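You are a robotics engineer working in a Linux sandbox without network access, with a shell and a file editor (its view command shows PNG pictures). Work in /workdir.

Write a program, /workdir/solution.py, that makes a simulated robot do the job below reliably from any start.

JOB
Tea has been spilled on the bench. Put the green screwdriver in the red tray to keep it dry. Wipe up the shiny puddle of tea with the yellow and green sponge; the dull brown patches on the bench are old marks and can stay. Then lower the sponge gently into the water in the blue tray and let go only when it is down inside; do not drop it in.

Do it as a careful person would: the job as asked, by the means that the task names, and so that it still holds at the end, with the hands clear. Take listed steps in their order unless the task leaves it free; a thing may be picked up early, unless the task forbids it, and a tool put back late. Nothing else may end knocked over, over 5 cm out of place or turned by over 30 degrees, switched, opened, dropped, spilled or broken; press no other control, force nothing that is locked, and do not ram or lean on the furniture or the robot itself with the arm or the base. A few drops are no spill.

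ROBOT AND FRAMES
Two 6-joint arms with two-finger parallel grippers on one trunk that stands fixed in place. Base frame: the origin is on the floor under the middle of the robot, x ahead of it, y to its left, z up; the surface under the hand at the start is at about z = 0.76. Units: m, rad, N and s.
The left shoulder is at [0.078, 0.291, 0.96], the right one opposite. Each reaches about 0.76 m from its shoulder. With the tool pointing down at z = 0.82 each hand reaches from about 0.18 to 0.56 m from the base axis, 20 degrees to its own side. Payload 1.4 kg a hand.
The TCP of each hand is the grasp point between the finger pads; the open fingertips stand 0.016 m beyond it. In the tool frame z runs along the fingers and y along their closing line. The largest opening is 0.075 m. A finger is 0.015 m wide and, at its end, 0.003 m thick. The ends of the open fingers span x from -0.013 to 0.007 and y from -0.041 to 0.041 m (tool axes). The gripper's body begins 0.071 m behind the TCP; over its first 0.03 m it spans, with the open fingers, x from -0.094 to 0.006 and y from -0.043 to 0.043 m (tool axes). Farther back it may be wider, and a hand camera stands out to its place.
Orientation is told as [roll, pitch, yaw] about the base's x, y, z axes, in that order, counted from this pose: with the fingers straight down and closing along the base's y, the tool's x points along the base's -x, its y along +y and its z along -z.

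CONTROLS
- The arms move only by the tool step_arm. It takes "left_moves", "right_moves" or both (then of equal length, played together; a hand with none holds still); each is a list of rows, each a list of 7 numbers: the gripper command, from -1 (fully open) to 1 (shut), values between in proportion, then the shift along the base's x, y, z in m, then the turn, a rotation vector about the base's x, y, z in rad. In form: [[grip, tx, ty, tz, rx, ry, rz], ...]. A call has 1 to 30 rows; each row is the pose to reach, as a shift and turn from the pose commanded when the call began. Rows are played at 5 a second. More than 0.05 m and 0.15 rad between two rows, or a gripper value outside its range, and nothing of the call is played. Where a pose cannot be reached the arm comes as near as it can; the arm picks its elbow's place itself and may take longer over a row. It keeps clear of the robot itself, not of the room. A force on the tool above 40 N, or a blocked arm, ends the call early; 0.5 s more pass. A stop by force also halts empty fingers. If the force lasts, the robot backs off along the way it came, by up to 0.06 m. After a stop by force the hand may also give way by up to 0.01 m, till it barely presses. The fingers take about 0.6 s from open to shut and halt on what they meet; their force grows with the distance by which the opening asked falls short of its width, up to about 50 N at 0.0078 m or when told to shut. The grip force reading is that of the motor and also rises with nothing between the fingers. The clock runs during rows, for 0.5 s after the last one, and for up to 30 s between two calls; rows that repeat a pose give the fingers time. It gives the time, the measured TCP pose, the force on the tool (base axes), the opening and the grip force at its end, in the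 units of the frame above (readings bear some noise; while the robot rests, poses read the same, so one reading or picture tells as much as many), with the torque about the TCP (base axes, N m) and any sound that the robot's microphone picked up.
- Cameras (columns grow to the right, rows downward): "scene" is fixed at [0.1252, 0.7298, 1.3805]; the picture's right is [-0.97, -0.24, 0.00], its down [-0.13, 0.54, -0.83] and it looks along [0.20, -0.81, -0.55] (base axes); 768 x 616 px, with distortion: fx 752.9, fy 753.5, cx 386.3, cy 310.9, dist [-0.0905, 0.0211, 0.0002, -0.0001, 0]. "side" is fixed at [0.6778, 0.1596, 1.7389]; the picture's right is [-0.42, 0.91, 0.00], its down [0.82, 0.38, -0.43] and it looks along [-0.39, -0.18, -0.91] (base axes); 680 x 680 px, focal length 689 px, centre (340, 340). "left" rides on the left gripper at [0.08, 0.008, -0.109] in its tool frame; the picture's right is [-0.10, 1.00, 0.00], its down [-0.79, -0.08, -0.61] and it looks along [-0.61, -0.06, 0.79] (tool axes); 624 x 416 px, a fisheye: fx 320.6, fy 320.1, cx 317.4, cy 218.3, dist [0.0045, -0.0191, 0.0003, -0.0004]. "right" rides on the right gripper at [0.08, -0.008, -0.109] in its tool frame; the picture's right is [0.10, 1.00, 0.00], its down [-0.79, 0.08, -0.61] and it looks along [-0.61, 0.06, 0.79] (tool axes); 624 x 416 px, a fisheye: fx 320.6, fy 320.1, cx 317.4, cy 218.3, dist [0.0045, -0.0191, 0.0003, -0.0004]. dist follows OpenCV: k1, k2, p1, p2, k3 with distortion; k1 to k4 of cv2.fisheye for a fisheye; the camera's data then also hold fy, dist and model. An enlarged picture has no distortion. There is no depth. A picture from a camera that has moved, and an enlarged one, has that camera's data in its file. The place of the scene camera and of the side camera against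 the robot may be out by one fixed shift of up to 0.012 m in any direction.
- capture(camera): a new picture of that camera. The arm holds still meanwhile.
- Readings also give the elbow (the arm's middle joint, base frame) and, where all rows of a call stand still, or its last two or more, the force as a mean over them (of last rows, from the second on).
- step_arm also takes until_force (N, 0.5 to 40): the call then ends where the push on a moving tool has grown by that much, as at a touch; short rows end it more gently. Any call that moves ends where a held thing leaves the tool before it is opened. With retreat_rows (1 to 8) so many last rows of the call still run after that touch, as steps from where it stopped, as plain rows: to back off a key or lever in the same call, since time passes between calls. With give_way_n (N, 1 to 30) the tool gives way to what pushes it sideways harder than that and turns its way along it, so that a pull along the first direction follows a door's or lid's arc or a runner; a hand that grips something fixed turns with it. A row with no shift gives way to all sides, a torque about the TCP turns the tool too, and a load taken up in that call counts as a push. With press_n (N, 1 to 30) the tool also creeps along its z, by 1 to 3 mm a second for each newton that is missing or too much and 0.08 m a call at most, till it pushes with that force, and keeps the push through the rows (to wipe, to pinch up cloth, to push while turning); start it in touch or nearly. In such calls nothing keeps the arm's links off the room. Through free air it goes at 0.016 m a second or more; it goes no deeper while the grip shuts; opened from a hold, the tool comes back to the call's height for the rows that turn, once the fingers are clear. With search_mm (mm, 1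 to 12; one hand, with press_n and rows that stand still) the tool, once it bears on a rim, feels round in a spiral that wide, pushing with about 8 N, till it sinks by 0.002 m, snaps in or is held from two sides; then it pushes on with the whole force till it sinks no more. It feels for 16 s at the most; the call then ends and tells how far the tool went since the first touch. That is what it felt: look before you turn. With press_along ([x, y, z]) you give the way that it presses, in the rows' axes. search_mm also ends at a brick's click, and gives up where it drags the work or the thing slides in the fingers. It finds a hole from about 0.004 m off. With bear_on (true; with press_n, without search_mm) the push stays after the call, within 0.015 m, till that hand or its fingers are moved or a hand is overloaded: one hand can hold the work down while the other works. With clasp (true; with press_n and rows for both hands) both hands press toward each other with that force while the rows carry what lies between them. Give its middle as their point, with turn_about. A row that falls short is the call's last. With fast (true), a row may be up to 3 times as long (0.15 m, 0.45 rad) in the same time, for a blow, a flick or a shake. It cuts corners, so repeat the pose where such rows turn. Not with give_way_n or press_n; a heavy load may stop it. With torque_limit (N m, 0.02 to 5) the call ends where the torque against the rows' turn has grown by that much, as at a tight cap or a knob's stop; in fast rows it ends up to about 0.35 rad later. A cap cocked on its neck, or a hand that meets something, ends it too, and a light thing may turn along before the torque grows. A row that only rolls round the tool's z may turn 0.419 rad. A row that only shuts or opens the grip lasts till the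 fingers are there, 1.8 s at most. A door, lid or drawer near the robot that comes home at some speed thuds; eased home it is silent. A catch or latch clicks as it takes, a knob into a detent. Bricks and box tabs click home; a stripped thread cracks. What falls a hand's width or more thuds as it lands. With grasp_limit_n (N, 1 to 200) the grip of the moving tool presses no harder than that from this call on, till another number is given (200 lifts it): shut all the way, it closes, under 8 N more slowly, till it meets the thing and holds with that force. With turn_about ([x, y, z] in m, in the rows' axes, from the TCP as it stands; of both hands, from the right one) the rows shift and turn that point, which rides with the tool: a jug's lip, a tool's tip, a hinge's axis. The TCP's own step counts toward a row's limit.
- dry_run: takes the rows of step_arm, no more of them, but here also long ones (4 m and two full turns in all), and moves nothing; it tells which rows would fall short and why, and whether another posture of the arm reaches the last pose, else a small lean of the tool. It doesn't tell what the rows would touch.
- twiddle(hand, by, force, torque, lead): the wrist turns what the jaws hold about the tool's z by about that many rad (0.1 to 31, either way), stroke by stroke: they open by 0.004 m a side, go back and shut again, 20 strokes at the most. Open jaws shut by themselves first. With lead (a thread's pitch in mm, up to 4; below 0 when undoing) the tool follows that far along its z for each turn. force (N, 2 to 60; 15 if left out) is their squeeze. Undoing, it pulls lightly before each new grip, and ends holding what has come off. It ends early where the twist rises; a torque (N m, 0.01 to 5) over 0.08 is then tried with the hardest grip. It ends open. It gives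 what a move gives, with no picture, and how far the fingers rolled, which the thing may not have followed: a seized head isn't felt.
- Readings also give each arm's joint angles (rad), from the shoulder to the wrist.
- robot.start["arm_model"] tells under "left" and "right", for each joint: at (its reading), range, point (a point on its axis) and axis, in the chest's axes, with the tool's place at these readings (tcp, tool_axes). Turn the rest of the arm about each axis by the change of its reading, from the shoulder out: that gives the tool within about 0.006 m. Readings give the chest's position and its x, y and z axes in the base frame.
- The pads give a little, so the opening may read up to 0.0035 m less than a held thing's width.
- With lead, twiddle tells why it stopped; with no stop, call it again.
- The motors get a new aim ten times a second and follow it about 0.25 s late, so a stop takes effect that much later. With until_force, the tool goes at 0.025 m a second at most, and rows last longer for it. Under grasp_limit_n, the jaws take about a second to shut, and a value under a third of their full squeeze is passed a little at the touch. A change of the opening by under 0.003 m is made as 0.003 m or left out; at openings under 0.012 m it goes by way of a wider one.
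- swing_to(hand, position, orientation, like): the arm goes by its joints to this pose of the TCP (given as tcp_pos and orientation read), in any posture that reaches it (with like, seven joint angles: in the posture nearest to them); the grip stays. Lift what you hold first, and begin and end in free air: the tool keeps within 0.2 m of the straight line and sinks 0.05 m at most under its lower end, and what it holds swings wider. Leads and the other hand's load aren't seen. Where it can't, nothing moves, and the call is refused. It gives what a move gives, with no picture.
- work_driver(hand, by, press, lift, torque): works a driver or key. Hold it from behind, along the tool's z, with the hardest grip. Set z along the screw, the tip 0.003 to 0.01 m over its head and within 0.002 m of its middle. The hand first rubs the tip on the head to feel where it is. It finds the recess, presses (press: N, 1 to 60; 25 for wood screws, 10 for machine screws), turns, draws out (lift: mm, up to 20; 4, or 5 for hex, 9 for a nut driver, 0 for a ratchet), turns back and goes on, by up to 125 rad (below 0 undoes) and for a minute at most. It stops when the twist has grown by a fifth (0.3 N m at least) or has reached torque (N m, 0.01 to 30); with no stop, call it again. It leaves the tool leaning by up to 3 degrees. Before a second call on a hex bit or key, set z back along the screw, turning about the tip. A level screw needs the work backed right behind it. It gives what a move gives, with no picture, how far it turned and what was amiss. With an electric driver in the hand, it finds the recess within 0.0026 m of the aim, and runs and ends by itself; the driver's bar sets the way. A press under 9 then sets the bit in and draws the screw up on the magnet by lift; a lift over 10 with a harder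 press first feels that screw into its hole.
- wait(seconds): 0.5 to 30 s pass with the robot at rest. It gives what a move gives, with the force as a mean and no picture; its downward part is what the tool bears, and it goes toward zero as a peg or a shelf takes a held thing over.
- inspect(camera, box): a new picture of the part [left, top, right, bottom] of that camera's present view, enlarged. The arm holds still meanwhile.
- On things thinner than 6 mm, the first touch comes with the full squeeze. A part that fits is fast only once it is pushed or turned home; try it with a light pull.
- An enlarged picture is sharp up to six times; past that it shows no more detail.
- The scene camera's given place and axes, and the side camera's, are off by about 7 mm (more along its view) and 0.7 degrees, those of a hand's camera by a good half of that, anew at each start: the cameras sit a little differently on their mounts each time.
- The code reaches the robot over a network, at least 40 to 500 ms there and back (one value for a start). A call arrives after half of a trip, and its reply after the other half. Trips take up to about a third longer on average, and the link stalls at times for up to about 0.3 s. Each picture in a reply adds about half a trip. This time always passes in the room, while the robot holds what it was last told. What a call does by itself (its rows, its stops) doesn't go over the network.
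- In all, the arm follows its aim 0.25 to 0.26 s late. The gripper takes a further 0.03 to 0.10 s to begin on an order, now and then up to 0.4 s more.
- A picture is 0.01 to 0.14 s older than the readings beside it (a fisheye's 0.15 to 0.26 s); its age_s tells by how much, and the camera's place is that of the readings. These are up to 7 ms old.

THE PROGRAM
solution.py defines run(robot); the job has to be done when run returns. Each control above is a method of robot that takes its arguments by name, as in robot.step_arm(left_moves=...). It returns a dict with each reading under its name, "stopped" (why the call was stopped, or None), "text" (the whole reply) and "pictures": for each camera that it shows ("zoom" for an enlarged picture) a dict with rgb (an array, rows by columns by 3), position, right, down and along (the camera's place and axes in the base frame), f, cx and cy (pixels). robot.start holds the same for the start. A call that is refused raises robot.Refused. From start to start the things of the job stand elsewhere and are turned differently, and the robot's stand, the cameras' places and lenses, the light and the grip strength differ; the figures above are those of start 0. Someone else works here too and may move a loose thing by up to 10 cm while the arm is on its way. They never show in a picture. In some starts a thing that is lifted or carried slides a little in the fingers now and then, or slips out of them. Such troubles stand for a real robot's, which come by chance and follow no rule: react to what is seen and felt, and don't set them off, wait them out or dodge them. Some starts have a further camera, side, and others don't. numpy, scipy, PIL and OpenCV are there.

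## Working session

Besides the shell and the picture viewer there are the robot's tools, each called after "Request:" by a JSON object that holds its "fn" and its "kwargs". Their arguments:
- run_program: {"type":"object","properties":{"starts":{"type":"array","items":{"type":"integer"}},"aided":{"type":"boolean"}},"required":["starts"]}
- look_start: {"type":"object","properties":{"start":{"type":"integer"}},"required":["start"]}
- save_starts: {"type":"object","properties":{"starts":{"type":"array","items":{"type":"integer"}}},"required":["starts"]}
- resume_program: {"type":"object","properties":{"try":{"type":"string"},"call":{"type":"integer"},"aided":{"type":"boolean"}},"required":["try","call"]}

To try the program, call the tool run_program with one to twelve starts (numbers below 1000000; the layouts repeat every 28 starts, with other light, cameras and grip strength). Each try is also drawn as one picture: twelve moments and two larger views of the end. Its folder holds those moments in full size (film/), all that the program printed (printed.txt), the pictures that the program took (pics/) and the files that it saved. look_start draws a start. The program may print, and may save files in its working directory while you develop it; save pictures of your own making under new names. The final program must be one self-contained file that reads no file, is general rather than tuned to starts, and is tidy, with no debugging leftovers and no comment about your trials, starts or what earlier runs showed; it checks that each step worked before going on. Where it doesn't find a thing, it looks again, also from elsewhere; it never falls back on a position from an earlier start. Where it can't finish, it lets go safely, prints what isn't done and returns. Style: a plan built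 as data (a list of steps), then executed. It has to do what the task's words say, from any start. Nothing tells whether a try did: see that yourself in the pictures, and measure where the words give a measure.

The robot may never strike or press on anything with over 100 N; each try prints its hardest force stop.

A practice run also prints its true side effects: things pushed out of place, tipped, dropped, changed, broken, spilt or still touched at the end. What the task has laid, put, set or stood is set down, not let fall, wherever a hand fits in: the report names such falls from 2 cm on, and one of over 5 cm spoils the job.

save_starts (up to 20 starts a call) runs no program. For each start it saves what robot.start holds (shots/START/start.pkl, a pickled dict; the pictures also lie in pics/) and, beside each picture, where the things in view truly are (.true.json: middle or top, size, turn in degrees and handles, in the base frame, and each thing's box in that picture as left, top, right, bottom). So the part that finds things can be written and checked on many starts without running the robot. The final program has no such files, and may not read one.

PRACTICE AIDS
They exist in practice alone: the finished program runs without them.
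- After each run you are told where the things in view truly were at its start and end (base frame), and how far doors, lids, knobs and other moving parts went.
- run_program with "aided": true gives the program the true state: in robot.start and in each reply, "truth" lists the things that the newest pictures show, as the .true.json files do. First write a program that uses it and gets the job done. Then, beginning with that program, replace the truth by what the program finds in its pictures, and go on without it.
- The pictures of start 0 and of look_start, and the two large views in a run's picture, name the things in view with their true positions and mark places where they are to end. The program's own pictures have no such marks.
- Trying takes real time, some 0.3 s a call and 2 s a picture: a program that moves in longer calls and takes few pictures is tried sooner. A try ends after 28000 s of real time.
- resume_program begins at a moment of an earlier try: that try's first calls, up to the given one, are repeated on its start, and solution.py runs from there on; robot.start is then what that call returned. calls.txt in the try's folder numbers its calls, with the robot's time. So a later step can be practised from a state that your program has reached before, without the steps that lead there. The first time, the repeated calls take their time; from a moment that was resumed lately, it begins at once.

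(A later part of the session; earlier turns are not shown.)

```bash
cd /workdir && cat tmp/t_seq.py; python3 tmp/t_seq.py 027_start65 left 60 98; cat src/d_arm.py
```

```text
import sys,glob; sys.path.insert(0,'/workdir')
from logv import *
run,cam,a,b=sys.argv[1],sys.argv[2],int(sys.argv[3]),int(sys.argv[4])
fs=[f for f in sorted(glob.glob(f'runs/{run}/pics/*_{cam}.png')) if a<=int(f.split('/')[-1][:3])<=b]
mont([cv2.imread(f)[...,::-1] for f in fs],int(sys.argv[5]) if len(sys.argv)>5 else 3,520,'tmp/m1.png',[f.split('/')[-1] for f in fs])


# ------------------------------------------------------------------ arms

SHOULDER, ELBOW = 1, 2
BEAM = (frame((0.03, 0, 0.80)), np.array([0.25, 0.90, 0.10]))


class Chain:
    """One arm's kinematics, for judging many poses at once."""

    def __init__(self, model, chest):
        limits = np.array(model["range"], float)
        self.used = np.flatnonzero(limits[:, 1] > limits[:, 0])
        self.limits = limits[self.used]
        self.rest = np.array(model["at"], float)[self.used]
        self.points = carry(chest, np.array(model["point"], float)[self.used])
        self.axes = np.array(model["axis"], float)[self.used] @ chest[:3, :3].T
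        self.tool = chest @ frame(model["tcp"], Rotation.from_matrix(np.transpose(model["tool_axes"])).as_rotvec())

    def forward(self, joints):
        """The tool's poses, and each joint's axis and place, for rows of joint angles."""
        pose = np.tile(np.eye(4), (len(joints), 1, 1))
        axes, places = [], []
        for axis, point, angle in zip(self.axes, self.points, (joints - self.rest).T):
            axes.append(pose[:, :3, :3] @ axis)
            places.append(pose[:, :3, :3] @ point + pose[:, :3, 3])
            turn = frame(turn=angle[:, None] * axis)
            turn[:, :3, 3] = point - turn[:, :3, :3] @ point
            pose = pose @ turn
        return pose @ self.tool, np.stack(axes, 1), np.stack(places, 1)

    def solve(self, poses):
        """Joint angles for the poses, and their room to the nearest limit (negative: out of reach)."""
        joints = np.tile(self.rest, (len(poses), 1))
        for _ in range(18):
            now, axes, places = self.forward(joints)
            miss = np.c_[poses[:, :3, 3] - now[:, :3, 3], 0.2 * turn_of(poses @ np.linalg.inv(now))]
            slope = np.concatenate([np.cross(axes, now[:, None, :3, 3] - places), 0.2 * axes], 2)
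            step = np.linalg.solve(slope @ np.swapaxes(slope, 1, 2) + 1e-4 * np.eye(6), slope @ miss[..., None])[..., 0]
            step /= np.maximum(np.abs(step).max(1, keepdims=True) / 0.5, 1)
            joints = np.clip(joints + step, *self.limits.T)
        room = np.minimum(joints - self.limits[:, 0], self.limits[:, 1] - joints).min(1)
        return joints, np.where(np.linalg.norm(miss, axis=1) < 0.001, room, -1.0)


def hand_points(opening):
    """Points on the fingers, the gripper's body and its camera, in the tool frame."""
    points = []
    for z in np.r_[0.016, np.arange(0.005, -0.076, -0.01)]:
        back = np.interp(-z, [-0.016, 0, 0.02, 0.04, 0.06], [-0.008, -0.018, -0.03, -0.05, -0.094])
        outer = opening / 2 + np.interp(-z, [-0.016, 0, 0.02, 0.058], [0.003, 0.005, 0.009, 0.022])
        points += [(x, y, z) for x in np.linspace(back, 0.008, 2 + int(-back / 0.025)) for y in (-outer, outer)]
    points += [(x, y, z) for x in np.linspace(-0.094, 0.006, 5) for y in (-0.045, 0, 0.045) for z in (-0.065, -0.1)]
    points += [(x, y, z) for x in (-0.085, 0.0) for y in (-0.04, 0.04) for z in (-0.16, -0.22)]
    points += [(x, y, -0.113) for x in np.linspace(0.015, 0.075, 4) for y in (-0.014, 0.014)]
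    points += [(x, y, z) for x, z in ((0.076, -0.125), (0.093, -0.107), (0.11, -0.125)) for y in (-0.02, 0.02)]
    return np.array(points)


class Arm:
    """Moves one hand.  Poses given to it are true poses; it allows for the hand's error."""

    def __init__(self, robot, hand, world):
        self.robot, self.hand, self.world = robot, hand, world
        chest = frame(robot.start["chest position"],
                      Rotation.from_matrix(np.transpose(robot.start["chest axes"])).as_rotvec())
        self.chain = Chain(robot.start["arm_model"][hand], chest)
        self.mount = Mount()
        self.grip = -1.0
        self.load = self.hold = self.taken_from = None
        self.setbacks = 0
        self.note(robot.start)
        self.joints_at_look = self.joints

    def note(self, reply):
        turn = Rotation.from_euler("xyz", reply[self.hand + "_orientation"]).as_rotvec()
        self.reading = frame(reply[self.hand + "_tcp_pos"], turn) @ DOWN
        self.joints = np.array(reply[self.hand + "_joint angles"], float)[self.chain.used]
        self.width = reply[self.hand + "_width"]
        self.squeeze = reply[self.hand + "_grasp_force"]

    @property
    def pose(self):
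        error = self.world.error(self.hand)
        pose = frame(turn=error[:3]) @ self.reading
        pose[:3, 3] = self.reading[:3, 3] + error[3:]
        return pose

    def as_read(self, poses):
        error = self.world.error(self.hand)
        read = frame(turn=-error[:3]) @ poses
        read[..., :3, 3] = poses[..., :3, 3] - error[3:]
        return read

    def strain(self, poses):
        """A cost for each pose.  The arm is unsteady with a straight elbow, and halts at its limits and its beam."""
        poses = self.as_read(np.asarray(poses))
        joints, room = self.chain.solve(poses)
        stretch = np.interp(joints[:, ELBOW], [0.25, 0.55, 0.75, 0.95, 1.2], [30, 10, 2.5, 0.7, 0], left=np.inf)
        gap = solid_distance(carry(poses, hand_points(FULL_OPENING)), *BEAM).min(-1)
        cost = stretch + 8 * np.maximum(0.25 - room, 0) + 300 * np.maximum(0.018 - gap, 0)
        return np.where(room > 0.03, cost, np.inf)

    def unloaded(self):
        """The pose with the shoulder alone raised a little.  A rise that begins so does not drag on what is below."""
        axis, point = (part[0, SHOULDER] for part in self.chain.forward(self.joints[None])[1:])
        upward = np.sign(np.cross(axis, self.pose[:3, 3] - point)[2])
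        return frame(point, 0.06 * upward * axis) @ frame(-point) @ self.pose

    def run_up(self, pose, onward):
        """A pose from which each joint comes to the first pose turning as it will on the way onward.

        The joints then lag alike on both stretches, and their friction does not throw the hand off its line.
        """
        joints, later = self.chain.solve(self.as_read(np.array([pose, onward])))[0]
        earlier = joints - np.copysign(np.maximum(np.abs(later - joints), 0.025), later - joints)
        here, there = self.chain.forward(np.array([joints, earlier]))[0]
        return pose @ np.linalg.inv(here) @ there

    def balls(self):
        """Balls (x, y, z, radius) that cover the arm's links."""
        places = self.chain.forward(self.joints[None])[2][0]
        corners = np.vstack([places[0] - [0, 0, 0.06], places[1:], carry(self.reading, np.array([[-0.044, 0, -0.1]]))])
        centres = np.vstack([np.linspace(a, b, 8) for a, b in zip(corners, corners[1:])])
        return np.c_[centres, np.full(len(centres), 0.06)]

    def _swing(self, pose):
        """Splits an orientation into a yaw, counted on from the arm's own direction, and a tilt."""
        x, y, z, w = Rotation.from_matrix((pose @ DOWN)[:3, :3]).as_quat()
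        bearing = np.arctan2(*(pose[:3, 3] - self.chain.points[0])[1::-1])
        yaw = bearing + wrap(2 * np.arctan2(z, w) - bearing)
        return np.r_[pose[:3, 3], yaw, turn_of(frame(turn=(0, 0, -yaw)) @ pose @ DOWN)]

    def path(self, goals, pace, start=None):
        """Poses, a row apart, through the goals; it eases in and out and keeps a held thing level."""
        stations = [self._swing(pose) for pose in [self.pose if start is None else start, *goals]]
        legs = np.diff(stations, axis=0)
        lengths = np.maximum(np.linalg.norm(legs[:, :3], axis=1) / pace, np.linalg.norm(legs[:, 3:], axis=1) / 0.125)
        marks = np.r_[0, np.cumsum(lengths + 1e-6)]
        count = int(np.ceil(marks[-1])) + 1
        speeds = np.minimum(np.minimum(np.arange(1, count + 1), np.arange(count, 0, -1)) / 2, 1)
        at = np.cumsum(speeds) / speeds.sum() * marks[-1]
        states = np.array([np.interp(at, marks, column) for column in np.transpose(stations)]).T
        return frame(states[:, :3], states[:, 3:4] * [0, 0, 1]) @ frame(turn=states[:, 4:]) @ DOWN

    def _rows(self, poses, origin):
        shifts, turns = poses[:, :3, 3] - origin[:3, 3], turn_of(poses @ np.linalg.inv(origin))
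        return {self.hand + "_moves": np.c_[np.full(len(poses), self.grip), shifts, turns].tolist()}

    def can_follow(self, goals):
        """Whether the robot itself expects to get through these poses."""
        poses = self.as_read(self.path(goals, 0.05))
        poses = poses[np.unique(np.linspace(0, len(poses) - 1, 30).astype(int))]
        try:
            reply = self.robot.dry_run(**self._rows(poses, self.reading))
        except self.robot.Refused:
            return False
        return not any("fall short" in key and value for key, value in reply.items())

    def play(self, poses, **options):
        """Plays the poses as rows and tells why they ended early, if they did."""
        poses, origin = self.as_read(np.asarray(poses)), self.reading
        count = int(np.ceil(len(poses) / 22))
        for part in np.array_split(poses, count):
            reply = self.robot.step_arm(**self._rows(part, origin), **options)
            self.note(reply)
            origin = part[-1]
            if reply["stopped"]:
                return reply["stopped"]
        return None

    def move(self, *goals, pace=0.04, **options):
        poses = self.path(goals, pace)
        return self.play(np.concatenate([poses, poses[-1:]]), **options)

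    def open_to(self, width):
        self.grip = float(np.clip(1 - 2 * width / FULL_OPENING, -1, 1))

    def work_fingers(self, rows=3, **options):
        return self.play([self.pose] * rows, **options)

    def miss(self, goal):
        return np.linalg.norm(self.pose[:3, 3] - goal[:3, 3])
```

```bash
cd /workdir && cat src/a_geometry.py src/b_view.py
```

```text
"""Put the screwdriver in the red tray, wipe up the tea, lay the sponge in the blue tray.

The trays, the sponge and the screwdriver are found by colour and fitted by their
outlines.  The same fit estimates how far each camera and hand is from its reading,
so moves are planned in true coordinates.  PLAN, at the end, lists the steps.
"""
import cv2
import numpy as np
from scipy.spatial.transform import Rotation

BENCH = 0.76
TRAY = np.array([0.200, 0.150, 0.040])
TRAY_WALL = 0.006
TRAY_FLOOR = 0.003
SPONGE = np.array([0.095, 0.065, 0.032])
HANDLE = np.array([0.063, 0.016, 0.016])
SHAFT = 0.063
FULL_OPENING = 0.075
FINGER_REACH = 0.016
FINGER_TIPS = np.array([[0.0047, -0.0397, 0.016], [0.0047, 0.0397, 0.016]])
HANDS = ("left", "right")
TRAYS = ("red tray", "blue tray")
HOME = {"screwdriver": "red tray", "sponge": "blue tray"}
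DOWN = np.diag([-1.0, 1.0, -1.0, 1.0])


class Setback(Exception):
    """A step did not work out; the plan may try it again."""


# ------------------------------------------------------------------ geometry

def wrap(angle, period=2 * np.pi):
    return (angle + period / 2) % period - period / 2


def grid_of(*axes):
    return np.stack(np.meshgrid(*axes, indexing="ij"), -1).reshape(-1, len(axes))


def frame(shift=(0, 0, 0), turn=(0, 0, 0)):
    """Homogeneous poses from shifts and rotation vectors; both may be batches."""
    shift, turn = np.broadcast_arrays(np.array(shift, float), np.array(turn, float))
    pose = np.zeros(shift.shape[:-1] + (4, 4))
    matrices = Rotation.from_rotvec(turn.reshape(-1, 3).copy()).as_matrix()
    pose[..., :3, :3] = matrices.reshape(shift.shape[:-1] + (3, 3))
    pose[..., :3, 3] = shift
    pose[..., 3, 3] = 1
    return pose


def carry(pose, points):
    return points @ np.swapaxes(pose[..., :3, :3], -1, -2) + pose[..., None, :3, 3]


def turn_of(pose):
    return Rotation.from_matrix(pose[..., :3, :3]).as_rotvec()


def raised(pose, by):
    return frame((0, 0, by)) @ pose


def backed(pose, by):
    return pose @ frame((0, 0, -by))


def backed_up(tool, height):
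    """The tool's pose drawn back along its fingers until it is so much higher."""
    return backed(tool, height / -tool[2, 2])


def rounded_rectangle(size, radius, z):
    arc = np.linspace(0, np.pi / 2, 5)
    corner = size[:2] / 2 - radius + radius * np.c_[np.cos(arc), np.sin(arc)]
    ring = np.vstack([corner, corner[::-1] * [-1, 1], -corner, corner[::-1] * [1, -1]])
    return np.c_[ring, np.full(len(ring), z)]


def box_distance(points, size):
    """Level distance from a centred rectangle, negative inside it."""
    d = np.abs(points[..., :2]) - size[:2] / 2
    return np.linalg.norm(np.maximum(d, 0), axis=-1) + np.minimum(d.max(-1), 0)


def solid_distance(points, pose, size, hollow=False):
    """Distance from an upright box or, if it is hollow, from its walls."""
    local = carry(np.linalg.inv(pose), points)
    level = box_distance(local, size)
    if hollow:
        level = np.maximum(level, -level - TRAY_WALL)
    return np.hypot(np.maximum(level, 0), np.maximum(local[..., 2] - size[2] / 2, 0))


def handle_outline():
    around = np.linspace(0, 2 * np.pi, 12, endpoint=False)
    sections = ((-0.0315, 0.004), (-0.028, 0.0062), (0.0, 0.0075), (0.028, 0.0062), (0.0315, 0.004))
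    return np.vstack([np.c_[np.full(12, x), r * np.cos(around), r * np.sin(around)] for x, r in sections])


# Each thing's frame lies at its middle (the screwdriver's at its handle's), x along its length.
# OUTLINE holds the coloured part that is fitted: of the sponge, its green pad.
SIZE = {"red tray": TRAY, "blue tray": TRAY, "sponge": SPONGE, "screwdriver": HANDLE}
TRAY_OUTLINE = np.vstack([rounded_rectangle(TRAY, 0.007, z) for z in (-0.017, 0.020)])
OUTLINE = {
    "red tray": TRAY_OUTLINE,
    "blue tray": TRAY_OUTLINE,
    "sponge": np.vstack([rounded_rectangle(SPONGE, 0.008, z) for z in (0.0105, 0.016)]),
    "screwdriver": handle_outline(),
}


# ------------------------------------------------------------------ pictures

def sample(image, uv):
    uv = np.asarray(uv, np.float32)
    return cv2.remap(image.astype(np.float32), uv[..., 0], uv[..., 1], cv2.INTER_LINEAR)


def disc(radius):
    side = 2 * max(int(round(radius)), 1) + 1
    return cv2.getStructuringElement(cv2.MORPH_ELLIPSE, (side, side))


def grown(mask, radius):
    return cv2.dilate(mask.astype(np.uint8), disc(radius)) > 0


def opened(mask, radius):
    return cv2.morphologyEx(mask.astype(np.uint8), cv2.MORPH_OPEN, disc(radius)) > 0


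def outlines(mask, least_area):
    found, _ = cv2.findContours(mask.astype(np.uint8), cv2.RETR_EXTERNAL, cv2.CHAIN_APPROX_NONE)
    return [c for c in found if cv2.contourArea(c) >= least_area]


def filled(mask, convex=False):
    out = np.zeros(mask.shape, np.uint8)
    for contour in outlines(mask, 4):
        cv2.fillPoly(out, [cv2.convexHull(contour) if convex else contour], 1)
    return out > 0


def bench_colour(rgb):
    """The colour in which the white bench shows, and the share of it that is overexposed."""
    pixels = rgb[::3, ::3].reshape(-1, 3).astype(float)
    pixels, white = pixels[pixels.max(1) > 110], np.full(3, 220.0)
    for most_tint, percentile in ((0.35, 85), (0.2, 40)):
        balanced = pixels / white
        pale = pixels[np.ptp(balanced, axis=1) < most_tint * balanced.max(1)]
        if len(pale) > 50:
            white = np.median(pale[pale.mean(1) >= np.percentile(pale.mean(1), percentile)], 0)
    return white, (pale.min(1) >= 252).sum() / max(len(pale), 1)


def outside_by(rays, points):
    """Angle by which each ray passes outside the convex outline of the points."""
    middle = points.mean(0) / np.linalg.norm(points.mean(0))
    across = np.cross(middle, [0.01, 1.0, 0.01])
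    flat = points @ np.c_[across, np.cross(middle, across)] / np.maximum(points @ middle, 1e-3)[:, None]
    hull = points[cv2.convexHull(flat.astype(np.float32), returnPoints=False)[:, 0]]
    normals = np.cross(hull, np.roll(hull, -1, 0))
    normals /= np.maximum(np.linalg.norm(normals, axis=1), 1e-12)[:, None]
    return (rays @ (normals * -np.sign(normals @ middle)[:, None]).T).max(1)


class Grid:
    """A level raster over the bench: rows run along x, columns along y."""

    def __init__(self, low, high, step):
        self.low, self.step = np.array(low, float), step
        self.xy = np.stack(np.meshgrid(np.arange(low[0], high[0], step),
                                       np.arange(low[1], high[1], step), indexing="ij"), -1)
        self.shape = self.xy.shape[:2]

    def at(self, z):
        return np.dstack([self.xy, np.full(self.shape, z)])

    def cell(self, xy):
        index = np.round((np.asarray(xy)[..., :2] - self.low) / self.step).astype(int)
        return tuple(np.moveaxis(np.clip(index, 0, np.array(self.shape) - 1), -1, 0))


class View:
    """One picture with its lens, its camera's pose and its colour classes."""

    def __init__(self, name, picture):
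        self.name = name
        self.model = picture.get("model")
        self.dist = np.array(picture.get("dist", np.zeros(5)), float)
        self.focal = np.array([picture["f"], picture.get("fy", picture["f"])], float)
        self.centre = np.array([picture["cx"], picture["cy"]], float)
        axes = np.array([picture["right"], picture["down"], picture["along"]], float).T
        self.given = frame(picture["position"], Rotation.from_matrix(axes).as_rotvec())
        self.pivot = self.given[:3, 3].copy()
        self.pose = self.given
        self._classify(np.asarray(picture["rgb"]))

    def _classify(self, rgb):
        white, self.burnt = bench_colour(rgb)
        self.image = (rgb / white).astype(np.float32)
        smooth = cv2.GaussianBlur(self.image, (0, 0), 0.7)
        self.hue, self.sat, self.val = cv2.split(cv2.cvtColor(smooth, cv2.COLOR_RGB2HSV))
        self.dark = ((self.val < 0.36) & (self.sat < 0.25)) | (self.val < 0.12)
        self.hidden = ((self.val < 0.42) & (self.sat < 0.25)) | (self.val < 0.1)
        self.green = self.coloured(95, 155, 0.22)
        self.mask = {"red tray": self.coloured(-12, 12, 0.33), "blue tray": self.coloured(204, 235, 0.23),
                     "sponge": self.green, "screwdriver": self._handles()}
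        self.solid = {thing: filled(mask, thing == "blue tray") for thing, mask in self.mask.items()}
        self.ground = ((self.val > 0.45) & (self.sat < 0.35)) | self.coloured(175, 200, 0.2)

    def _handles(self):
        """The green patches too slim to be the sponge, with the olive rims that reflections give them."""
        count, labels, stats, middles = cv2.connectedComponentsWithStats(self.green.astype(np.uint8))
        depth = cv2.distanceTransform(self.green.astype(np.uint8), cv2.DIST_L2, 3)
        slim = np.zeros(count, bool)
        for i in np.flatnonzero(stats[1:, cv2.CC_STAT_AREA] > 12) + 1:
            fall = -(self.given[:3, :3] @ self.rays(middles[i])[0])[2]
            distance = (self.given[2, 3] - BENCH) / max(fall, 0.1)
            slim[i] = depth[labels == i].max() * distance / self.focal[0] < 0.014
        mask, olive = slim[labels], self.coloured(40, 96, 0.2) & (self.val < 0.45)
        for _ in range(12):
            mask |= olive & grown(mask, 1)
        return mask

    def coloured(self, first_hue, last_hue, least_sat):
        in_band = (self.hue - first_hue) % 360 < last_hue - first_hue
        return in_band & (self.sat > least_sat) & (self.val > 0.1)

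    def corrected(self, error):
        """The camera's pose, given its error as a turn about the pivot and a shift."""
        pose = frame(turn=error[:3])
        pose[:3, 3] = self.pivot + error[3:] - pose[:3, :3] @ self.pivot
        return pose @ self.given

    def rays(self, uv):
        """Unit rays, in the camera's axes, through these pixels."""
        q = (np.asarray(uv, float).reshape(-1, 2) - self.centre) / self.focal
        k = self.dist
        if self.model == "fisheye":
            radius = np.maximum(np.hypot(*q.T), 1e-9)
            angle = radius
            for _ in range(8):
                angle = radius / np.polyval([k[3], k[2], k[1], k[0], 1], angle ** 2)
            return np.c_[q * (np.sin(angle) / radius)[:, None], np.cos(angle)]
        if self.model:
            q = cv2.undistortPoints(q[:, None], np.eye(3), k)[:, 0]
        rays = np.c_[q, np.ones(len(q))]
        return rays / np.linalg.norm(rays, axis=1)[:, None]

    def pixels(self, points):
        x, y, z = np.moveaxis((points - self.pose[:3, 3]) @ self.pose[:3, :3], -1, 0)
        k = self.dist
        if self.model == "fisheye":
            radius = np.maximum(np.hypot(x, y), 1e-9)
            angle = np.arctan2(radius, z)
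            gain = angle * np.polyval([k[3], k[2], k[1], k[0], 1], np.minimum(angle, 1.5) ** 2) / radius
            u, v = x * gain, y * gain
        else:
            x, y = x / np.maximum(z, 1e-3), y / np.maximum(z, 1e-3)
            r2 = np.minimum(x * x + y * y, 1.0)
            gain = np.polyval([k[4], k[1], k[0], 1], r2)
            u = x * gain + 2 * k[2] * x * y + k[3] * (r2 + 2 * x * x)
            v = y * gain + 2 * k[3] * x * y + k[2] * (r2 + 2 * y * y)
        return np.stack([u, v], -1) * self.focal + self.centre

    def scale(self, points):
        """Pixels to the metre at these points."""
        return self.focal[0] / np.linalg.norm(points - self.pose[:3, 3], axis=-1)

    def trust(self, points):
        """1 where the camera looks steeply enough, and from near enough, to place things."""
        offset = self.pose[:3, 3] - points
        distance = np.linalg.norm(offset, axis=-1)
        steep = np.clip((offset[..., 2] / distance - 0.25) / 0.15, 0, 1)
        return steep * np.clip((0.75 - distance) / 0.2, 0, 1) if self.name in HANDS else steep

    def hide(self, balls):
        """Marks the parts of the picture behind these balls (x, y, z, radius) as unseen."""
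        cover = np.zeros(self.hidden.shape, np.uint8)
        ahead = (balls[:, :3] - self.pose[:3, 3]) @ self.pose[:3, 2] > 0.1
        for ball in balls[ahead]:
            u, v = np.clip(self.pixels(ball[:3]), -5000, 5000)
            cv2.circle(cover, (int(u), int(v)), int(ball[3] * self.scale(ball[:3])), 1, -1)
        self.hidden |= (cover > 0) & (self.sat < 0.2)
        self.ground &= ~self.hidden

    def blank(self, points):
        """Marks whatever lies at or behind a thing with these corners as unseen."""
        if ((points - self.pose[:3, 3]) @ self.pose[:3, 2]).min() > 0.01:
            cover = self.silhouette(points, 0.012)
            self.hidden |= cover
            for mask in (self.ground, *self.mask.values(), *self.solid.values()):
                mask &= ~cover

    def silhouette(self, points, grow=0.0):
        hull = cv2.convexHull(np.clip(self.pixels(points), -2000, 2000).astype(np.int32))
        mask = np.zeros(self.hidden.shape, np.uint8)
        cv2.fillConvexPoly(mask, hull, 1)
        if grow:
            cv2.polylines(mask, [hull], True, 1, int(np.clip(2 * grow * self.scale(points.mean(0)), 1, 120)))
        return mask > 0

    def edge_rays(self, thing, points):
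        """Rays along the unhidden outline of the thing expected at these points."""
        mask = self.mask[thing]
        near = self.silhouette(points, 0.025)
        if thing in TRAYS:
            mask = mask & grown(opened(self.solid[thing], min(0.009 * self.scale(points.mean(0)), 9)), 2)
        beyond = self.ground if thing in TRAYS else ~self.hidden & ~self.green & ~mask
        steps = np.arange(-3, 4.1, 0.5)
        contours = [c[:, 0] for c in outlines(mask, 25) if near[c[:, 0, 1], c[:, 0, 0]].mean() > 0.6]
        found = []
        for contour in contours:
            along = np.roll(contour, -3, 0) - np.roll(contour, 3, 0)
            out = np.c_[-along[:, 1], along[:, 0]] / np.maximum(np.hypot(*along.T), 1e-6)[:, None]
            uv = contour[:, None] + out[:, None] * steps[:, None]
            profile = sample(self.image, uv)
            slope = np.linalg.norm(profile[:, 2:] - profile[:, :-2], axis=2)
            slope = np.maximum(slope - 0.5 * slope.max(1, keepdims=True), 1e-9)
            edge = contour + out * (slope @ steps[1:-1] / slope.sum(1))[:, None]
            outermost = outside_by(self.rays(contour), self.rays(np.vstack(contours))) > -2.5 / self.focal[0]
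            found.append(edge[outermost & (sample(beyond, uv[:, -2:]).min(1) > 0.5)])
        found = np.vstack(found) if found else np.zeros((0, 2))
        if len(found) < 15:
            return None
        return self.rays(found[np.linspace(0, len(found) - 1, min(len(found) // 2, 70)).astype(int)])
```

```bash
cd /workdir && cat src/c_world.py
```

```text
# ------------------------------------------------------------------ estimating the scene

class Mount:
    """Where a hand's camera truly sits on its gripper, told by the open fingertips."""

    def __init__(self):
        self.shift = np.zeros(3)
        self.always_dark = None

    def learn(self, view, tool):
        self.always_dark = view.dark if self.always_dark is None else self.always_dark & view.dark
        tips = []
        for u, v in view.pixels(carry(tool, FINGER_TIPS)).astype(int):
            window = self.always_dark[v - 35:v + 50, u - 40:u + 40]
            _, labels = cv2.connectedComponents(opened(window, 1).astype(np.uint8))
            if not labels[-1].any():
                return
            rows, columns = np.nonzero(labels == np.bincount(labels[-1][labels[-1] > 0]).argmax())
            end = columns[rows <= rows.min() + 3]
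            if rows.min() == 0 or np.ptp(end) > 12:
                return
            tips.append([end.mean() + u - 40, rows.min() + v - 35])
        camera = np.linalg.inv(tool) @ view.given
        across = [np.eye(3) - np.outer(ray, ray) for ray in view.rays(tips) @ camera[:3, :3].T]
        place = np.linalg.solve(sum(across), sum(a @ tip for a, tip in zip(across, FINGER_TIPS)))
        miss = np.linalg.norm(across[0] @ (place - FINGER_TIPS[0]))
        if miss < 0.0015 and np.linalg.norm(place - camera[:3, 3]) < 0.02:
            self.shift = place - camera[:3, 3]


def edge_misfit(view, camera, rays, points):
    """How far edge rays miss the outline of the points, in standard deviations."""
    local = (points - camera[:3, 3]) @ camera[:3, :3]
    spread = np.hypot(1.2 / view.focal[0], 0.0012 / np.linalg.norm(local.mean(0)))
    return outside_by(rays, local) / spread


def shaft_evidence(view, pose):
    """Positive if the handle has its neck, and a thin line runs on from it, at the pose's +x end."""
    strip = Grid((0.0, -0.016), (0.08, 0.0163), 0.0005)
    along, across = strip.xy[:, 0, 0], strip.xy[0, :, 1]
    beyond = np.flatnonzero(along > 0.038)
    lines = grid_of(np.arange(-0.003, 0.0031, 0.0005), np.arange(-0.1, 0.101, 0.01))
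    columns = strip.cell(np.dstack(np.broadcast_arrays(along[beyond], lines[:, :1] + lines[:, 1:] * along[beyond])))[1]
    strengths = []
    for end in (1, -1):
        uv = view.pixels(carry(pose, end * strip.at(0.0)))
        shade = np.clip(sample(view.val, uv) * 200, 0, 255).astype(np.uint8)
        ridge = cv2.blur(np.abs(shade.astype(np.float32) - cv2.medianBlur(shade, 17)), (3, 3))
        line = np.percentile(ridge[beyond, columns], 30, axis=1).max()
        width = sample(view.solid["screwdriver"], uv).sum(1) * strip.step
        neck = width[(along > 0.019) & (along < 0.025)].mean()
        strengths.append(np.array([np.log(line + 3), -np.clip(neck, 0.006, 0.02) / 0.004]))
    return np.clip(strengths[0] - strengths[1], -1.5, 1.5).sum() * min(view.scale(pose[:3, 3]) / 1200, 1)


def robust_fit(start, mean, covariance, terms, scales):
    """Gauss-Newton fit of a Gaussian prior and (indices, misfit function) terms."""
    x, prior = start.copy(), np.linalg.inv(covariance)
    information = prior
    for scale in scales:
        information, gradient = prior.copy(), prior @ (x - mean)
        for index, misfit in terms:
            r = misfit(x[index])
            jacobian = np.array([misfit(x[index] + 1e-4 * e) - r for e in np.eye(len(index))]) / 1e-4
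            weighted = jacobian / (1 + (r / scale) ** 2)
            information[np.ix_(index, index)] += weighted @ jacobian.T
            gradient[index] += weighted @ r
        x -= np.linalg.solve(information, gradient)
    return x, np.linalg.inv(information)


class World:
    """A joint estimate of the things' places and of the cameras' and hands' errors."""

    AREA = Grid((0.10, -0.60), (0.95, 0.56), 0.004)
    FIXED_ERROR = np.array([0.007] * 3 + [0.007] * 3)
    HAND_ERROR = np.array([0.04] * 3 + [0.007, 0.007, 0.009])
    THING_DRIFT = np.array([0.002, 0.002, 0.02])
    THING_UNKNOWN = np.array([0.04, 0.04, 0.5])

    def __init__(self):
        cameras = ("scene", "side") + HANDS
        self.slot = {name: np.arange(6) + 6 * i for i, name in enumerate(cameras)}
        self.slot.update({name: np.arange(3) + 24 + 3 * i for i, name in enumerate(SIZE)})
        self.x = np.zeros(36)
        self.cov = np.diag(np.r_[np.tile(self.FIXED_ERROR, 2), np.tile(self.HAND_ERROR, 2),
                                 np.tile(self.THING_UNKNOWN, 4)] ** 2)
        self.known = set()
        self.shaft = np.zeros(2)
        self.seen_by = {name: [] for name in SIZE}

    def error(self, camera):
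        return self.x[self.slot[camera]]

    def pose(self, thing, place=None):
        x, y, yaw = self.x[self.slot[thing]] if place is None else place
        floor = TRAY_FLOOR if thing not in TRAYS and self.tray_at(self.x[self.slot[thing]]) else 0.0
        return frame((x, y, BENCH + floor + SIZE[thing][2] / 2), (0, 0, yaw))

    def tray_at(self, point):
        for tray in self.known.intersection(TRAYS):
            local = carry(np.linalg.inv(self.pose(tray)), np.array([[point[0], point[1], BENCH]]))
            if box_distance(local, TRAY)[0] < -TRAY_WALL:
                return tray
        return None

    def forget(self, thing):
        index = self.slot[thing]
        self.cov[index, :] = self.cov[:, index] = 0
        self.cov[index, index] = self.THING_UNKNOWN ** 2
        self.known.discard(thing)
        if thing == "screwdriver":
            self.shaft = np.zeros(2)

    def hand_moved(self, hand, travel):
        """A hand's error changes with its posture; travel is the joints' change in rad."""
        change = self.HAND_ERROR * (0.12 + 0.4 * min(travel, 1.5))
        keep = np.ones(len(self.x))
        keep[self.slot[hand]] = np.sqrt(1 - np.minimum(change / self.HAND_ERROR, 0.4) ** 2)
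        self.x *= keep
        self.cov *= np.outer(keep, keep)
        self.cov[self.slot[hand], self.slot[hand]] += change ** 2

    def update(self, views, things):
        """Takes in new pictures; a thing that is no longer where it was is found anew."""
        self._aim(views, self.x)
        present = [thing for thing in things if thing != "screwdriver" and self._search(thing, views)]
        for thing in present:
            if thing not in self.known:
                self._settle_turn(thing, views, present)
        if "screwdriver" in things:
            self._aim(views, self._fit(views, present, self.x)[0])
            present += ["screwdriver"] * self._search("screwdriver", views)
        for thing in present:
            self.cov[self.slot[thing], self.slot[thing]] += self.THING_DRIFT ** 2
        x, cov, support = self._fit(views, present, self.x)
        surprise = np.abs(x - self.x) / np.sqrt(np.diag(self.cov))
        moved = [thing for thing in present if surprise[self.slot[thing]].max() > 3]
        for thing in moved:
            self.forget(thing)
        if moved:
            x, cov, support = self._fit(views, present, x)
        self.x, self.cov = x, cov
        self.seen_by = {thing: [name for name, seen in support if seen == thing] for thing in SIZE}
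        self.known.update(thing for thing in present if self.seen_by[thing])
        self._aim(views, self.x)
        self._face_shaft([view for view in views if view.name in self.seen_by["screwdriver"]])

    def _aim(self, views, x):
        for view in views:
            view.pose = view.corrected(x[self.slot[view.name]])

    def _settle_turn(self, thing, views, present):
        """Keeps whichever of a rectangle's two quarter turns more of its edges agree with."""
        yaw = self.slot[thing][2]
        counts = []
        for _ in range(2):
            support = self._fit(views, present, self.x)[2]
            counts.append(sum(count for (_, seen), count in support.items() if seen == thing))
            self.x[yaw] += np.pi / 2
        self.x[yaw] += np.pi / 2 * np.argmax(counts) - np.pi

    def _fit(self, views, things, x):
        """The fitted state, its covariance and the edge points that agree, by camera and thing."""
        terms = {}
        for view in views:
            for thing in things:
                points = carry(self.pose(thing), OUTLINE[thing])
                rays = view.edge_rays(thing, points) if view.trust(points.mean(0)) > 0.3 else None
                if rays is not None:
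                    terms[view.name, thing] = self._term(view, thing, rays)
        for scales in ((12, 12, 6, 6, 3, 2, 1, 1), (1, 0.6, 0.6, 0.6)):
            x, cov = robust_fit(x, self.x, self.cov, terms.values(), scales)
            agree = {key: np.abs(misfit(x[index])) < 1.2 for key, (index, misfit) in terms.items()}
            terms = {key: term for key, term in terms.items() if agree[key].mean() > 0.4}
        return x, cov, {key: agree[key].sum() for key in terms}

    def _face_shaft(self, views):
        """Turns the screwdriver's frame toward the end at which the pictures so far show its shaft."""
        pose = self.pose("screwdriver")
        self.shaft += pose[:2, 0] * sum(shaft_evidence(view, pose) for view in views)
        if self.shaft @ pose[:2, 0] < 0:
            self.x[self.slot["screwdriver"][2]] += np.pi

    def _term(self, view, thing, rays):
        height = self.pose(thing)[2, 3]

        def misfit(p):
            points = carry(frame((p[6], p[7], height), (0, 0, p[8])), OUTLINE[thing])
            return edge_misfit(view, view.corrected(p[:6]), rays, points)
        return np.r_[self.slot[view.name], self.slot[thing]], misfit

    def _search(self, thing, views):
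        """Slides the thing's footprint over the bench to see whether it has gone elsewhere."""
        grid, size = self.AREA, SIZE[thing]
        heights = np.unique(OUTLINE[thing][:, 2]) if thing != "screwdriver" else [0.0]
        levels = [grid.at(BENCH + size[2] / 2 + z) for z in heights]
        layers = []
        for view in views:
            own = view.solid[thing]
            other = (view.ground if thing in TRAYS else ~view.hidden) & ~own
            maps = np.array([sample(np.dstack([own, other]), view.pixels(level)) for level in levels])
            own, other = maps[..., 0].min(0), maps[..., 1].max(0)
            trust = view.trust(levels[0]).astype(np.float32)
            layers.append(np.dstack([own - other, other - own]) * trust[..., None])
        total = sum(layers)
        reach = int(np.hypot(*size[:2]) / 2 / grid.step) + 5
        offsets = np.moveaxis(np.mgrid[-reach:reach + 1, -reach:reach + 1], 0, -1) * grid.step
        yaws = np.arange(0, np.pi, np.pi / 18)
        kernels, scores = [], []
        for yaw in yaws:
            d = box_distance(offsets @ frame(turn=(0, 0, yaw))[:2, :2], size)
            inner, outer = d < -0.002, (d > 0.004) & (d < 0.014)
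            kernels.append(np.dstack([0.65 * inner / inner.sum(), 0.35 * outer / outer.sum()]))
            scores.append(sum(cv2.filter2D(total[..., i], -1, kernels[-1][..., i]) for i in (0, 1)))
        scores = np.array(scores)
        turn, row, column = np.unravel_index(scores.argmax(), scores.shape)
        patches = [np.pad(layer, ((reach, reach), (reach, reach), (0, 0)))
                   [row:row + 2 * reach + 1, column:column + 2 * reach + 1] for layer in layers]
        found = bool(max((patch * kernels[turn]).sum() for patch in patches) > 0.4)
        if thing in self.known:
            x, y, yaw = self.x[self.slot[thing]]
            close = np.linalg.norm(grid.xy - [x, y], axis=-1) < 0.015
            still = scores[np.abs(wrap(yaws - yaw, np.pi)) < 0.2][:, close].max(initial=-1)
            if still > 0.75 * scores.max() or (not found and still > -0.2):
                return True
        self.forget(thing)
        if found:
            self.x[self.slot[thing]] = *grid.xy[row, column], yaws[turn]
        return found
```

```bash
cd /workdir && cat src/e_plan.py; cat src/z_dev.py
```

```text
# ------------------------------------------------------------------ choosing poses

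CLUTTER_HEIGHT = 0.02
CARRY_GAP = 0.085
HOVER_GAP = 0.05
WIPE_MARGIN = 0.020
CLUTTER_MARGIN = 0.035
TIP_GAP = {"screwdriver": 0.0, "sponge": 0.011}
OPENINGS = {"screwdriver": (0.036, 0.027), "sponge": (FULL_OPENING,)}
LEANS = {"screwdriver": (0, 18, 32, 42), "sponge": (0, 12, 22, 30, 36)}
ROLLS = {"screwdriver": (0, -12, 12), "sponge": (0,)}
RELEASE_OPENING = {"screwdriver": 0.030, "sponge": FULL_OPENING}
BODY = {
    "screwdriver": np.vstack([rounded_rectangle(HANDLE, 0.004, -0.008)[::3],
                              [(x, 0, -0.002) for x in HANDLE[0] / 2 + np.array([0.5, 1]) * SHAFT]]),
    "sponge": np.vstack([rounded_rectangle(SPONGE, 0.008, -0.016)[::2],
                         [(0, y, -0.016) for y in (-SPONGE[1] / 2, SPONGE[1] / 2)]]),
}


def clearance(world, points, ignore=()):
    """Least distance of each set of points from the trays' walls, the loose things and the robot's beam."""
    solids = [BEAM] + [(world.pose(t), SIZE[t], t in TRAYS) for t in world.known if t not in ignore]
    return np.min([solid_distance(points, *solid).min(-1) for solid in solids], axis=0)


def hand_clearance(world, tools, opening, thing):
    """As clearance, for the hand; all but the fingers must also pass over the bench's clutter."""
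    local = hand_points(opening)
    points = carry(tools, local)
    over_clutter = points[..., local[:, 2] < -0.06, 2].min(-1) - BENCH - CLUTTER_HEIGHT
    return np.minimum(clearance(world, points, [thing]), over_clutter)


def widest_opening(world, tool, thing, openings):
    """The first of the openings with which the fingers keep well clear of their surroundings, or else the last."""
    return next((w for w in openings if hand_clearance(world, tool[None], w, thing)[0] > 0.008), openings[-1])


def grasp_of(thing, flip, lean, roll):
    """The tool's pose in the thing's frame, with the fingers closing across its width.

    The more the hand leans, the more it keeps to the thing's near end.
    """
    height = TIP_GAP[thing] - SIZE[thing][2] / 2 + FINGER_REACH * np.cos(lean) + 0.007 * np.sin(lean)
    along, back = (0.003, 0.012) if thing == "screwdriver" else (0.0, 0.03)
    upright = frame(turn=(roll, 0, 0)) @ frame((along, 0, height + 0.016 * abs(roll)), (0, 0, flip))
    return upright @ frame((-back * np.sin(lean), 0, 0), (0, -lean, 0)) @ DOWN


def within_reach(arm, tools):
    """A quick first test: whether the wrist would be near enough to the shoulder."""
    wrists = carry(tools, np.array([[-0.044, 0.0, -0.2]]))[:, 0]
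    return np.linalg.norm(wrists - arm.chain.points[SHOULDER], axis=1) < 0.53


def best_reachable(arm, tools, costs):
    """Index and cost of the cheapest pose that the arm reaches, there and at carrying height."""
    order = [i for i in np.argsort(costs) if np.isfinite(costs[i])]
    best = (None, np.inf)
    for first in range(0, min(len(order), 2500), 250):
        batch = np.array(order[first:first + 250])
        if costs[batch[0]] > best[1]:
            break
        total = costs[batch] + np.maximum(arm.strain(tools[batch]), arm.strain(raised(tools[batch], CARRY_GAP)))
        if total.min() < best[1]:
            best = (batch[total.argmin()], total.min())
    return best


def choose_laying(world, arm, thing, tray, grasp):
    """The tool's pose for laying the thing well inside the tray, and how awkward it is."""
    places = grid_of(np.arange(-0.06, 0.061, 0.01), np.arange(-0.045, 0.046, 0.015), np.arange(24) * np.pi / 12)
    flat = frame(places * [1, 1, 0] + [0, 0, TRAY_FLOOR - TRAY[2] / 2], places * [0, 0, 1])
    inside = -box_distance(carry(flat, BODY[thing]), TRAY).max(-1) - TRAY_WALL
    flat, inside = world.pose(tray) @ flat[inside > 0.010], inside[inside > 0.010]
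    rolls = np.arange(-48, 49, 12) if thing == "screwdriver" else [0]
    tools, costs = [], []
    for roll, pitch in np.radians(grid_of(rolls, [0, 6, 12])):
        nod = frame(turn=(0, -np.sign(grasp[1, 1]) * pitch, 0))
        tilt = frame(turn=(roll, 0, 0)) @ nod
        poses = flat @ raised(tilt, -carry(tilt, BODY[thing])[:, 2].min()) @ grasp
        keep = within_reach(arm, poses)
        free = np.minimum(inside[keep], hand_clearance(world, poses[keep], RELEASE_OPENING[thing], thing))
        settling = -carry(nod, BODY[thing])[:, 2].min() - SIZE[thing][2] / 2
        cost = 1.5 * abs(roll) + 2 * roll ** 2 + 4 * pitch + 120 * settling
        tools.append(poses[keep])
        costs.append(np.where(free > 0.008, cost + 120 * np.maximum(0.028 - free, 0) - 5 * inside[keep], np.inf))
    tools, costs = np.concatenate(tools), np.concatenate(costs)
    index, cost = best_reachable(arm, tools, costs)
    return (None if index is None else tools[index]), cost


def choose_grasp(world, arms, thing, tray, extra_cost=lambda arm, grasp: 0.0):
    """The hand and the grasp with which the thing can best be both taken and laid in its tray."""
    options = []
    for arm in arms:
        for flip, lean, roll in np.radians(grid_of([0, 180], LEANS[thing], ROLLS[thing])):
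            grasp = grasp_of(thing, flip, lean, roll)
            tool = world.pose(thing) @ grasp
            ways = np.array([backed(tool, by) for by in (0, 0.04, 0.09)])
            free = hand_clearance(world, ways, OPENINGS[thing][-1], thing).min()
            if free > 0.004:
                span = np.linalg.norm(tool[:2, 3] - arm.chain.points[0, :2])
                tilt = 2 * lean + 45 * max(lean - 0.63, 0) + 25 * abs(roll)
                cost = arm.strain(ways).max() + 100 * max(0.02 - free, 0) + tilt + 4 * span
                options.append((cost, arm, grasp, ways))
    best = (np.inf, None, None)
    for cost, arm, grasp, ways in sorted(options, key=lambda option: option[0]):
        if cost < best[0]:
            cost += choose_laying(world, arm, thing, tray, grasp)[1]
        if cost < best[0]:
            cost += extra_cost(arm, grasp)
        if cost < best[0] and arm.can_follow([raised(ways[2], 0.03), *ways[::-1]]):
            best = (cost, arm, grasp)
    return best[1:]


# ---- development wrapper (not part of the final program)
import pickle as _pk, traceback as _tb
_run = run
_OUT = []
_print = print
def print(*a): _OUT.append(' '.join(str(x) for x in a))
_LOG = []
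def _truth(reply):
    o = {}
    for t in reply.get('truth') or []:
        n = t['name']
        if n == 'terminal screwdriver':
            y = np.radians(t['yaw']); o['screwdriver'] = np.array([t['centre'][0]-0.0315*np.cos(y), t['centre'][1]-0.0315*np.sin(y), y])
        if n == 'tray reject': o['red tray'] = np.array([*t['top'][:2], np.radians(t['yaw'])])
        if n == 'TO TEST tray': o['blue tray'] = np.array([*t['centre'][:2], np.radians(t['yaw'])])
        if n == 'sponge':
            c = np.array(t['corners'])[:, :2]; a, b = c[1]-c[0], c[2]-c[1]; d = a if a@a > b@b else b
            o['sponge'] = np.array([*t['centre'][:2], np.arctan2(d[1], d[0])])
    return o
class _Spy:
    def __init__(s, robot): s.r = robot; s.start = robot.start; s.Refused = robot.Refused; s.n = 0; s.truth = _truth(robot.start); s.raw = {}
    def setup(s):
        key = np.array(list(s.start['left_tcp_pos'][:2]) + list(s.start['right_tcp_pos'][:2])); s.job = None; s.count = {}
        s.fault = dict(next((f for k, f in _FAULTS.items() if np.abs(key - k).max() < 0.0006), {}))
        if s.fault: print('FAULT', s.fault)
        if s.fault.get('noside'): s.start = dict(s.start, pictures={c: p for c, p in s.start['pictures'].items() if c != 'side'})
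    def inject(s, k):
        h = 'left' if 'left_moves' in k else 'right'; arm = s.job.arms[h]; rows = k[h + '_moves']
        if s.fault.get('catch') and s.count.get('screwdriver') and not arm.load and k.get('until_force'):
            d = arm.reading[:3, 1] * s.fault.pop('catch'); print('INJECT catch', d.round(4))
            for i, r in enumerate(rows): r[1:4] = (np.array(r[1:4]) + d * min(1, (i + 1) / 2)).tolist()
        if not arm.load: return None
        f = s.fault.get(arm.load); n = s.count[arm.load] = s.count.get(arm.load, 0) + 1
        if not f or n != f[1]: return None
        if f[0] == 'slide':
            arm.hold = frame(f[2], (0, f[3], 0)) @ arm.hold; print('INJECT slide'); return None
        s.r.step_arm(**{**k, h + '_moves': rows[:max(1, int(len(rows) * f[2]))]})
        s.r.step_arm(**{h + '_moves': [[-1, 0, 0, 0, 0, 0, 0]] * 4})
        r = dict(s.r.step_arm(**{h + '_moves': [[rows[0][0], 0, 0, 0, 0, 0, 0]] * 8})); s.n += 2
        print('INJECT drop', r[h + '_tcp_pos']); r['stopped'] = 'the held thing left the tool'; return r
    def __getattr__(s, name):
        def call(**k):
            r = (name == 'step_arm' and s.inject(k)) or getattr(s.r, name)(**k); s.n += 1
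            _LOG.append((name, k, {a: b for a, b in r.items() if a != 'pictures'}, {c: ({a: b for a, b in p.items() if a != 'rgb'}, cv2.imencode('.png', np.asarray(p['rgb']))[1]) for c, p in (r.get('pictures') or {}).items()}))
            s.truth.update(_truth(r)); s.raw.update({t['name']: t for t in r.get('truth') or []})
            extra = {a: b for a, b in r.items() if a not in s.start and 'joints allow' not in a and 'mean force' not in a and a not in ('taken', 'pictures')}
            if name == 'step_arm':
                h = 'left' if 'left_moves' in k else 'right'
                print(f"   #{s.n} t{r['t']} {h[0]} x{len(k[h+'_moves'])} {({a: b for a, b in k.items() if 'moves' not in a}) or ''} p{r[h+'_tcp_pos']} F{r[h+'_contact_force']} w{r[h+'_width']} g{r[h+'_grasp_force']}", ('STOP ' + r['stopped'][:110]) if r['stopped'] else '', {a: str(b)[:160] for a, b in extra.items() if a != 'stopped'} or '')
            elif name == 'dry_run' and any('short' in a for a in r): print('   dry', r['text'][:200])
            return r
        return call
def run(robot):
    spy = _Spy(robot); spy.setup(); take = Job.take_in
    def take_in(self, pictures):
        spy.job = self; take(self, pictures); views = self.views; w = self.world; out = []
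        for t in SIZE:
            if t in w.known:
                x = w.x[w.slot[t]]; sb = ''.join(c[0].upper() if c == 'side' else c[0] for c in w.seen_by[t])
                if t in spy.truth: d = x - spy.truth[t]; out.append(f"{t[:3]}:{sb} e{d[0]*1000:.0f},{d[1]*1000:.0f},{np.degrees(wrap(d[2], np.pi)):.0f}")
                else: out.append(f"{t[:3]}:{sb} {x[0]*1000:.0f},{x[1]*1000:.0f},{np.degrees(wrap(x[2])):.0f}")
        for h in HANDS:
            if h in views: e = w.error(h); out.append(f"{h[0]}E {np.degrees(e[:3]).round(1)} {(e[3:]*1000).round(0)}")
        for a in self.arms.values():
            t = spy.raw.get({'screwdriver': 'terminal screwdriver'}.get(a.load, a.load))
            if t: m = (a.pose @ a.hold @ frame((0.0315 * (a.load == 'screwdriver'), 0, 0))); out.append(f"held est {m[:3, 3].round(3)} tilt {np.degrees(np.arcsin(m[2, :2])).round(0)} true {t['centre']} {t.get('foot_top_z', t.get('top_z'))} {t.get('tilt', '')}")
        print(f"  look #{spy.n}", ' | '.join(out)); _LOG.append(('look', {c: v.pose for c, v in views.items()}, {a.hand: (a.pose, None if a.hold is None else a.hold.copy(), a.load) for a in self.arms.values()}, w.x.copy()))
    Job.take_in = take_in
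    try: _run(spy)
    finally:
        Job.take_in = take
        _pk.dump(({a: b for a, b in robot.start.items()}, _LOG), open('log.pkl', 'wb'))
        open('dev.txt', 'w').write('\n'.join(_OUT) + '\n')
        _print(' / '.join(l[:90] for l in _OUT if l.startswith(('Setback', 'Not done', 'tea left', 'INJECT', 'The '))), 't', [e[2]['t'] for e in _LOG if e[0] == 'step_arm'][-1:])
```

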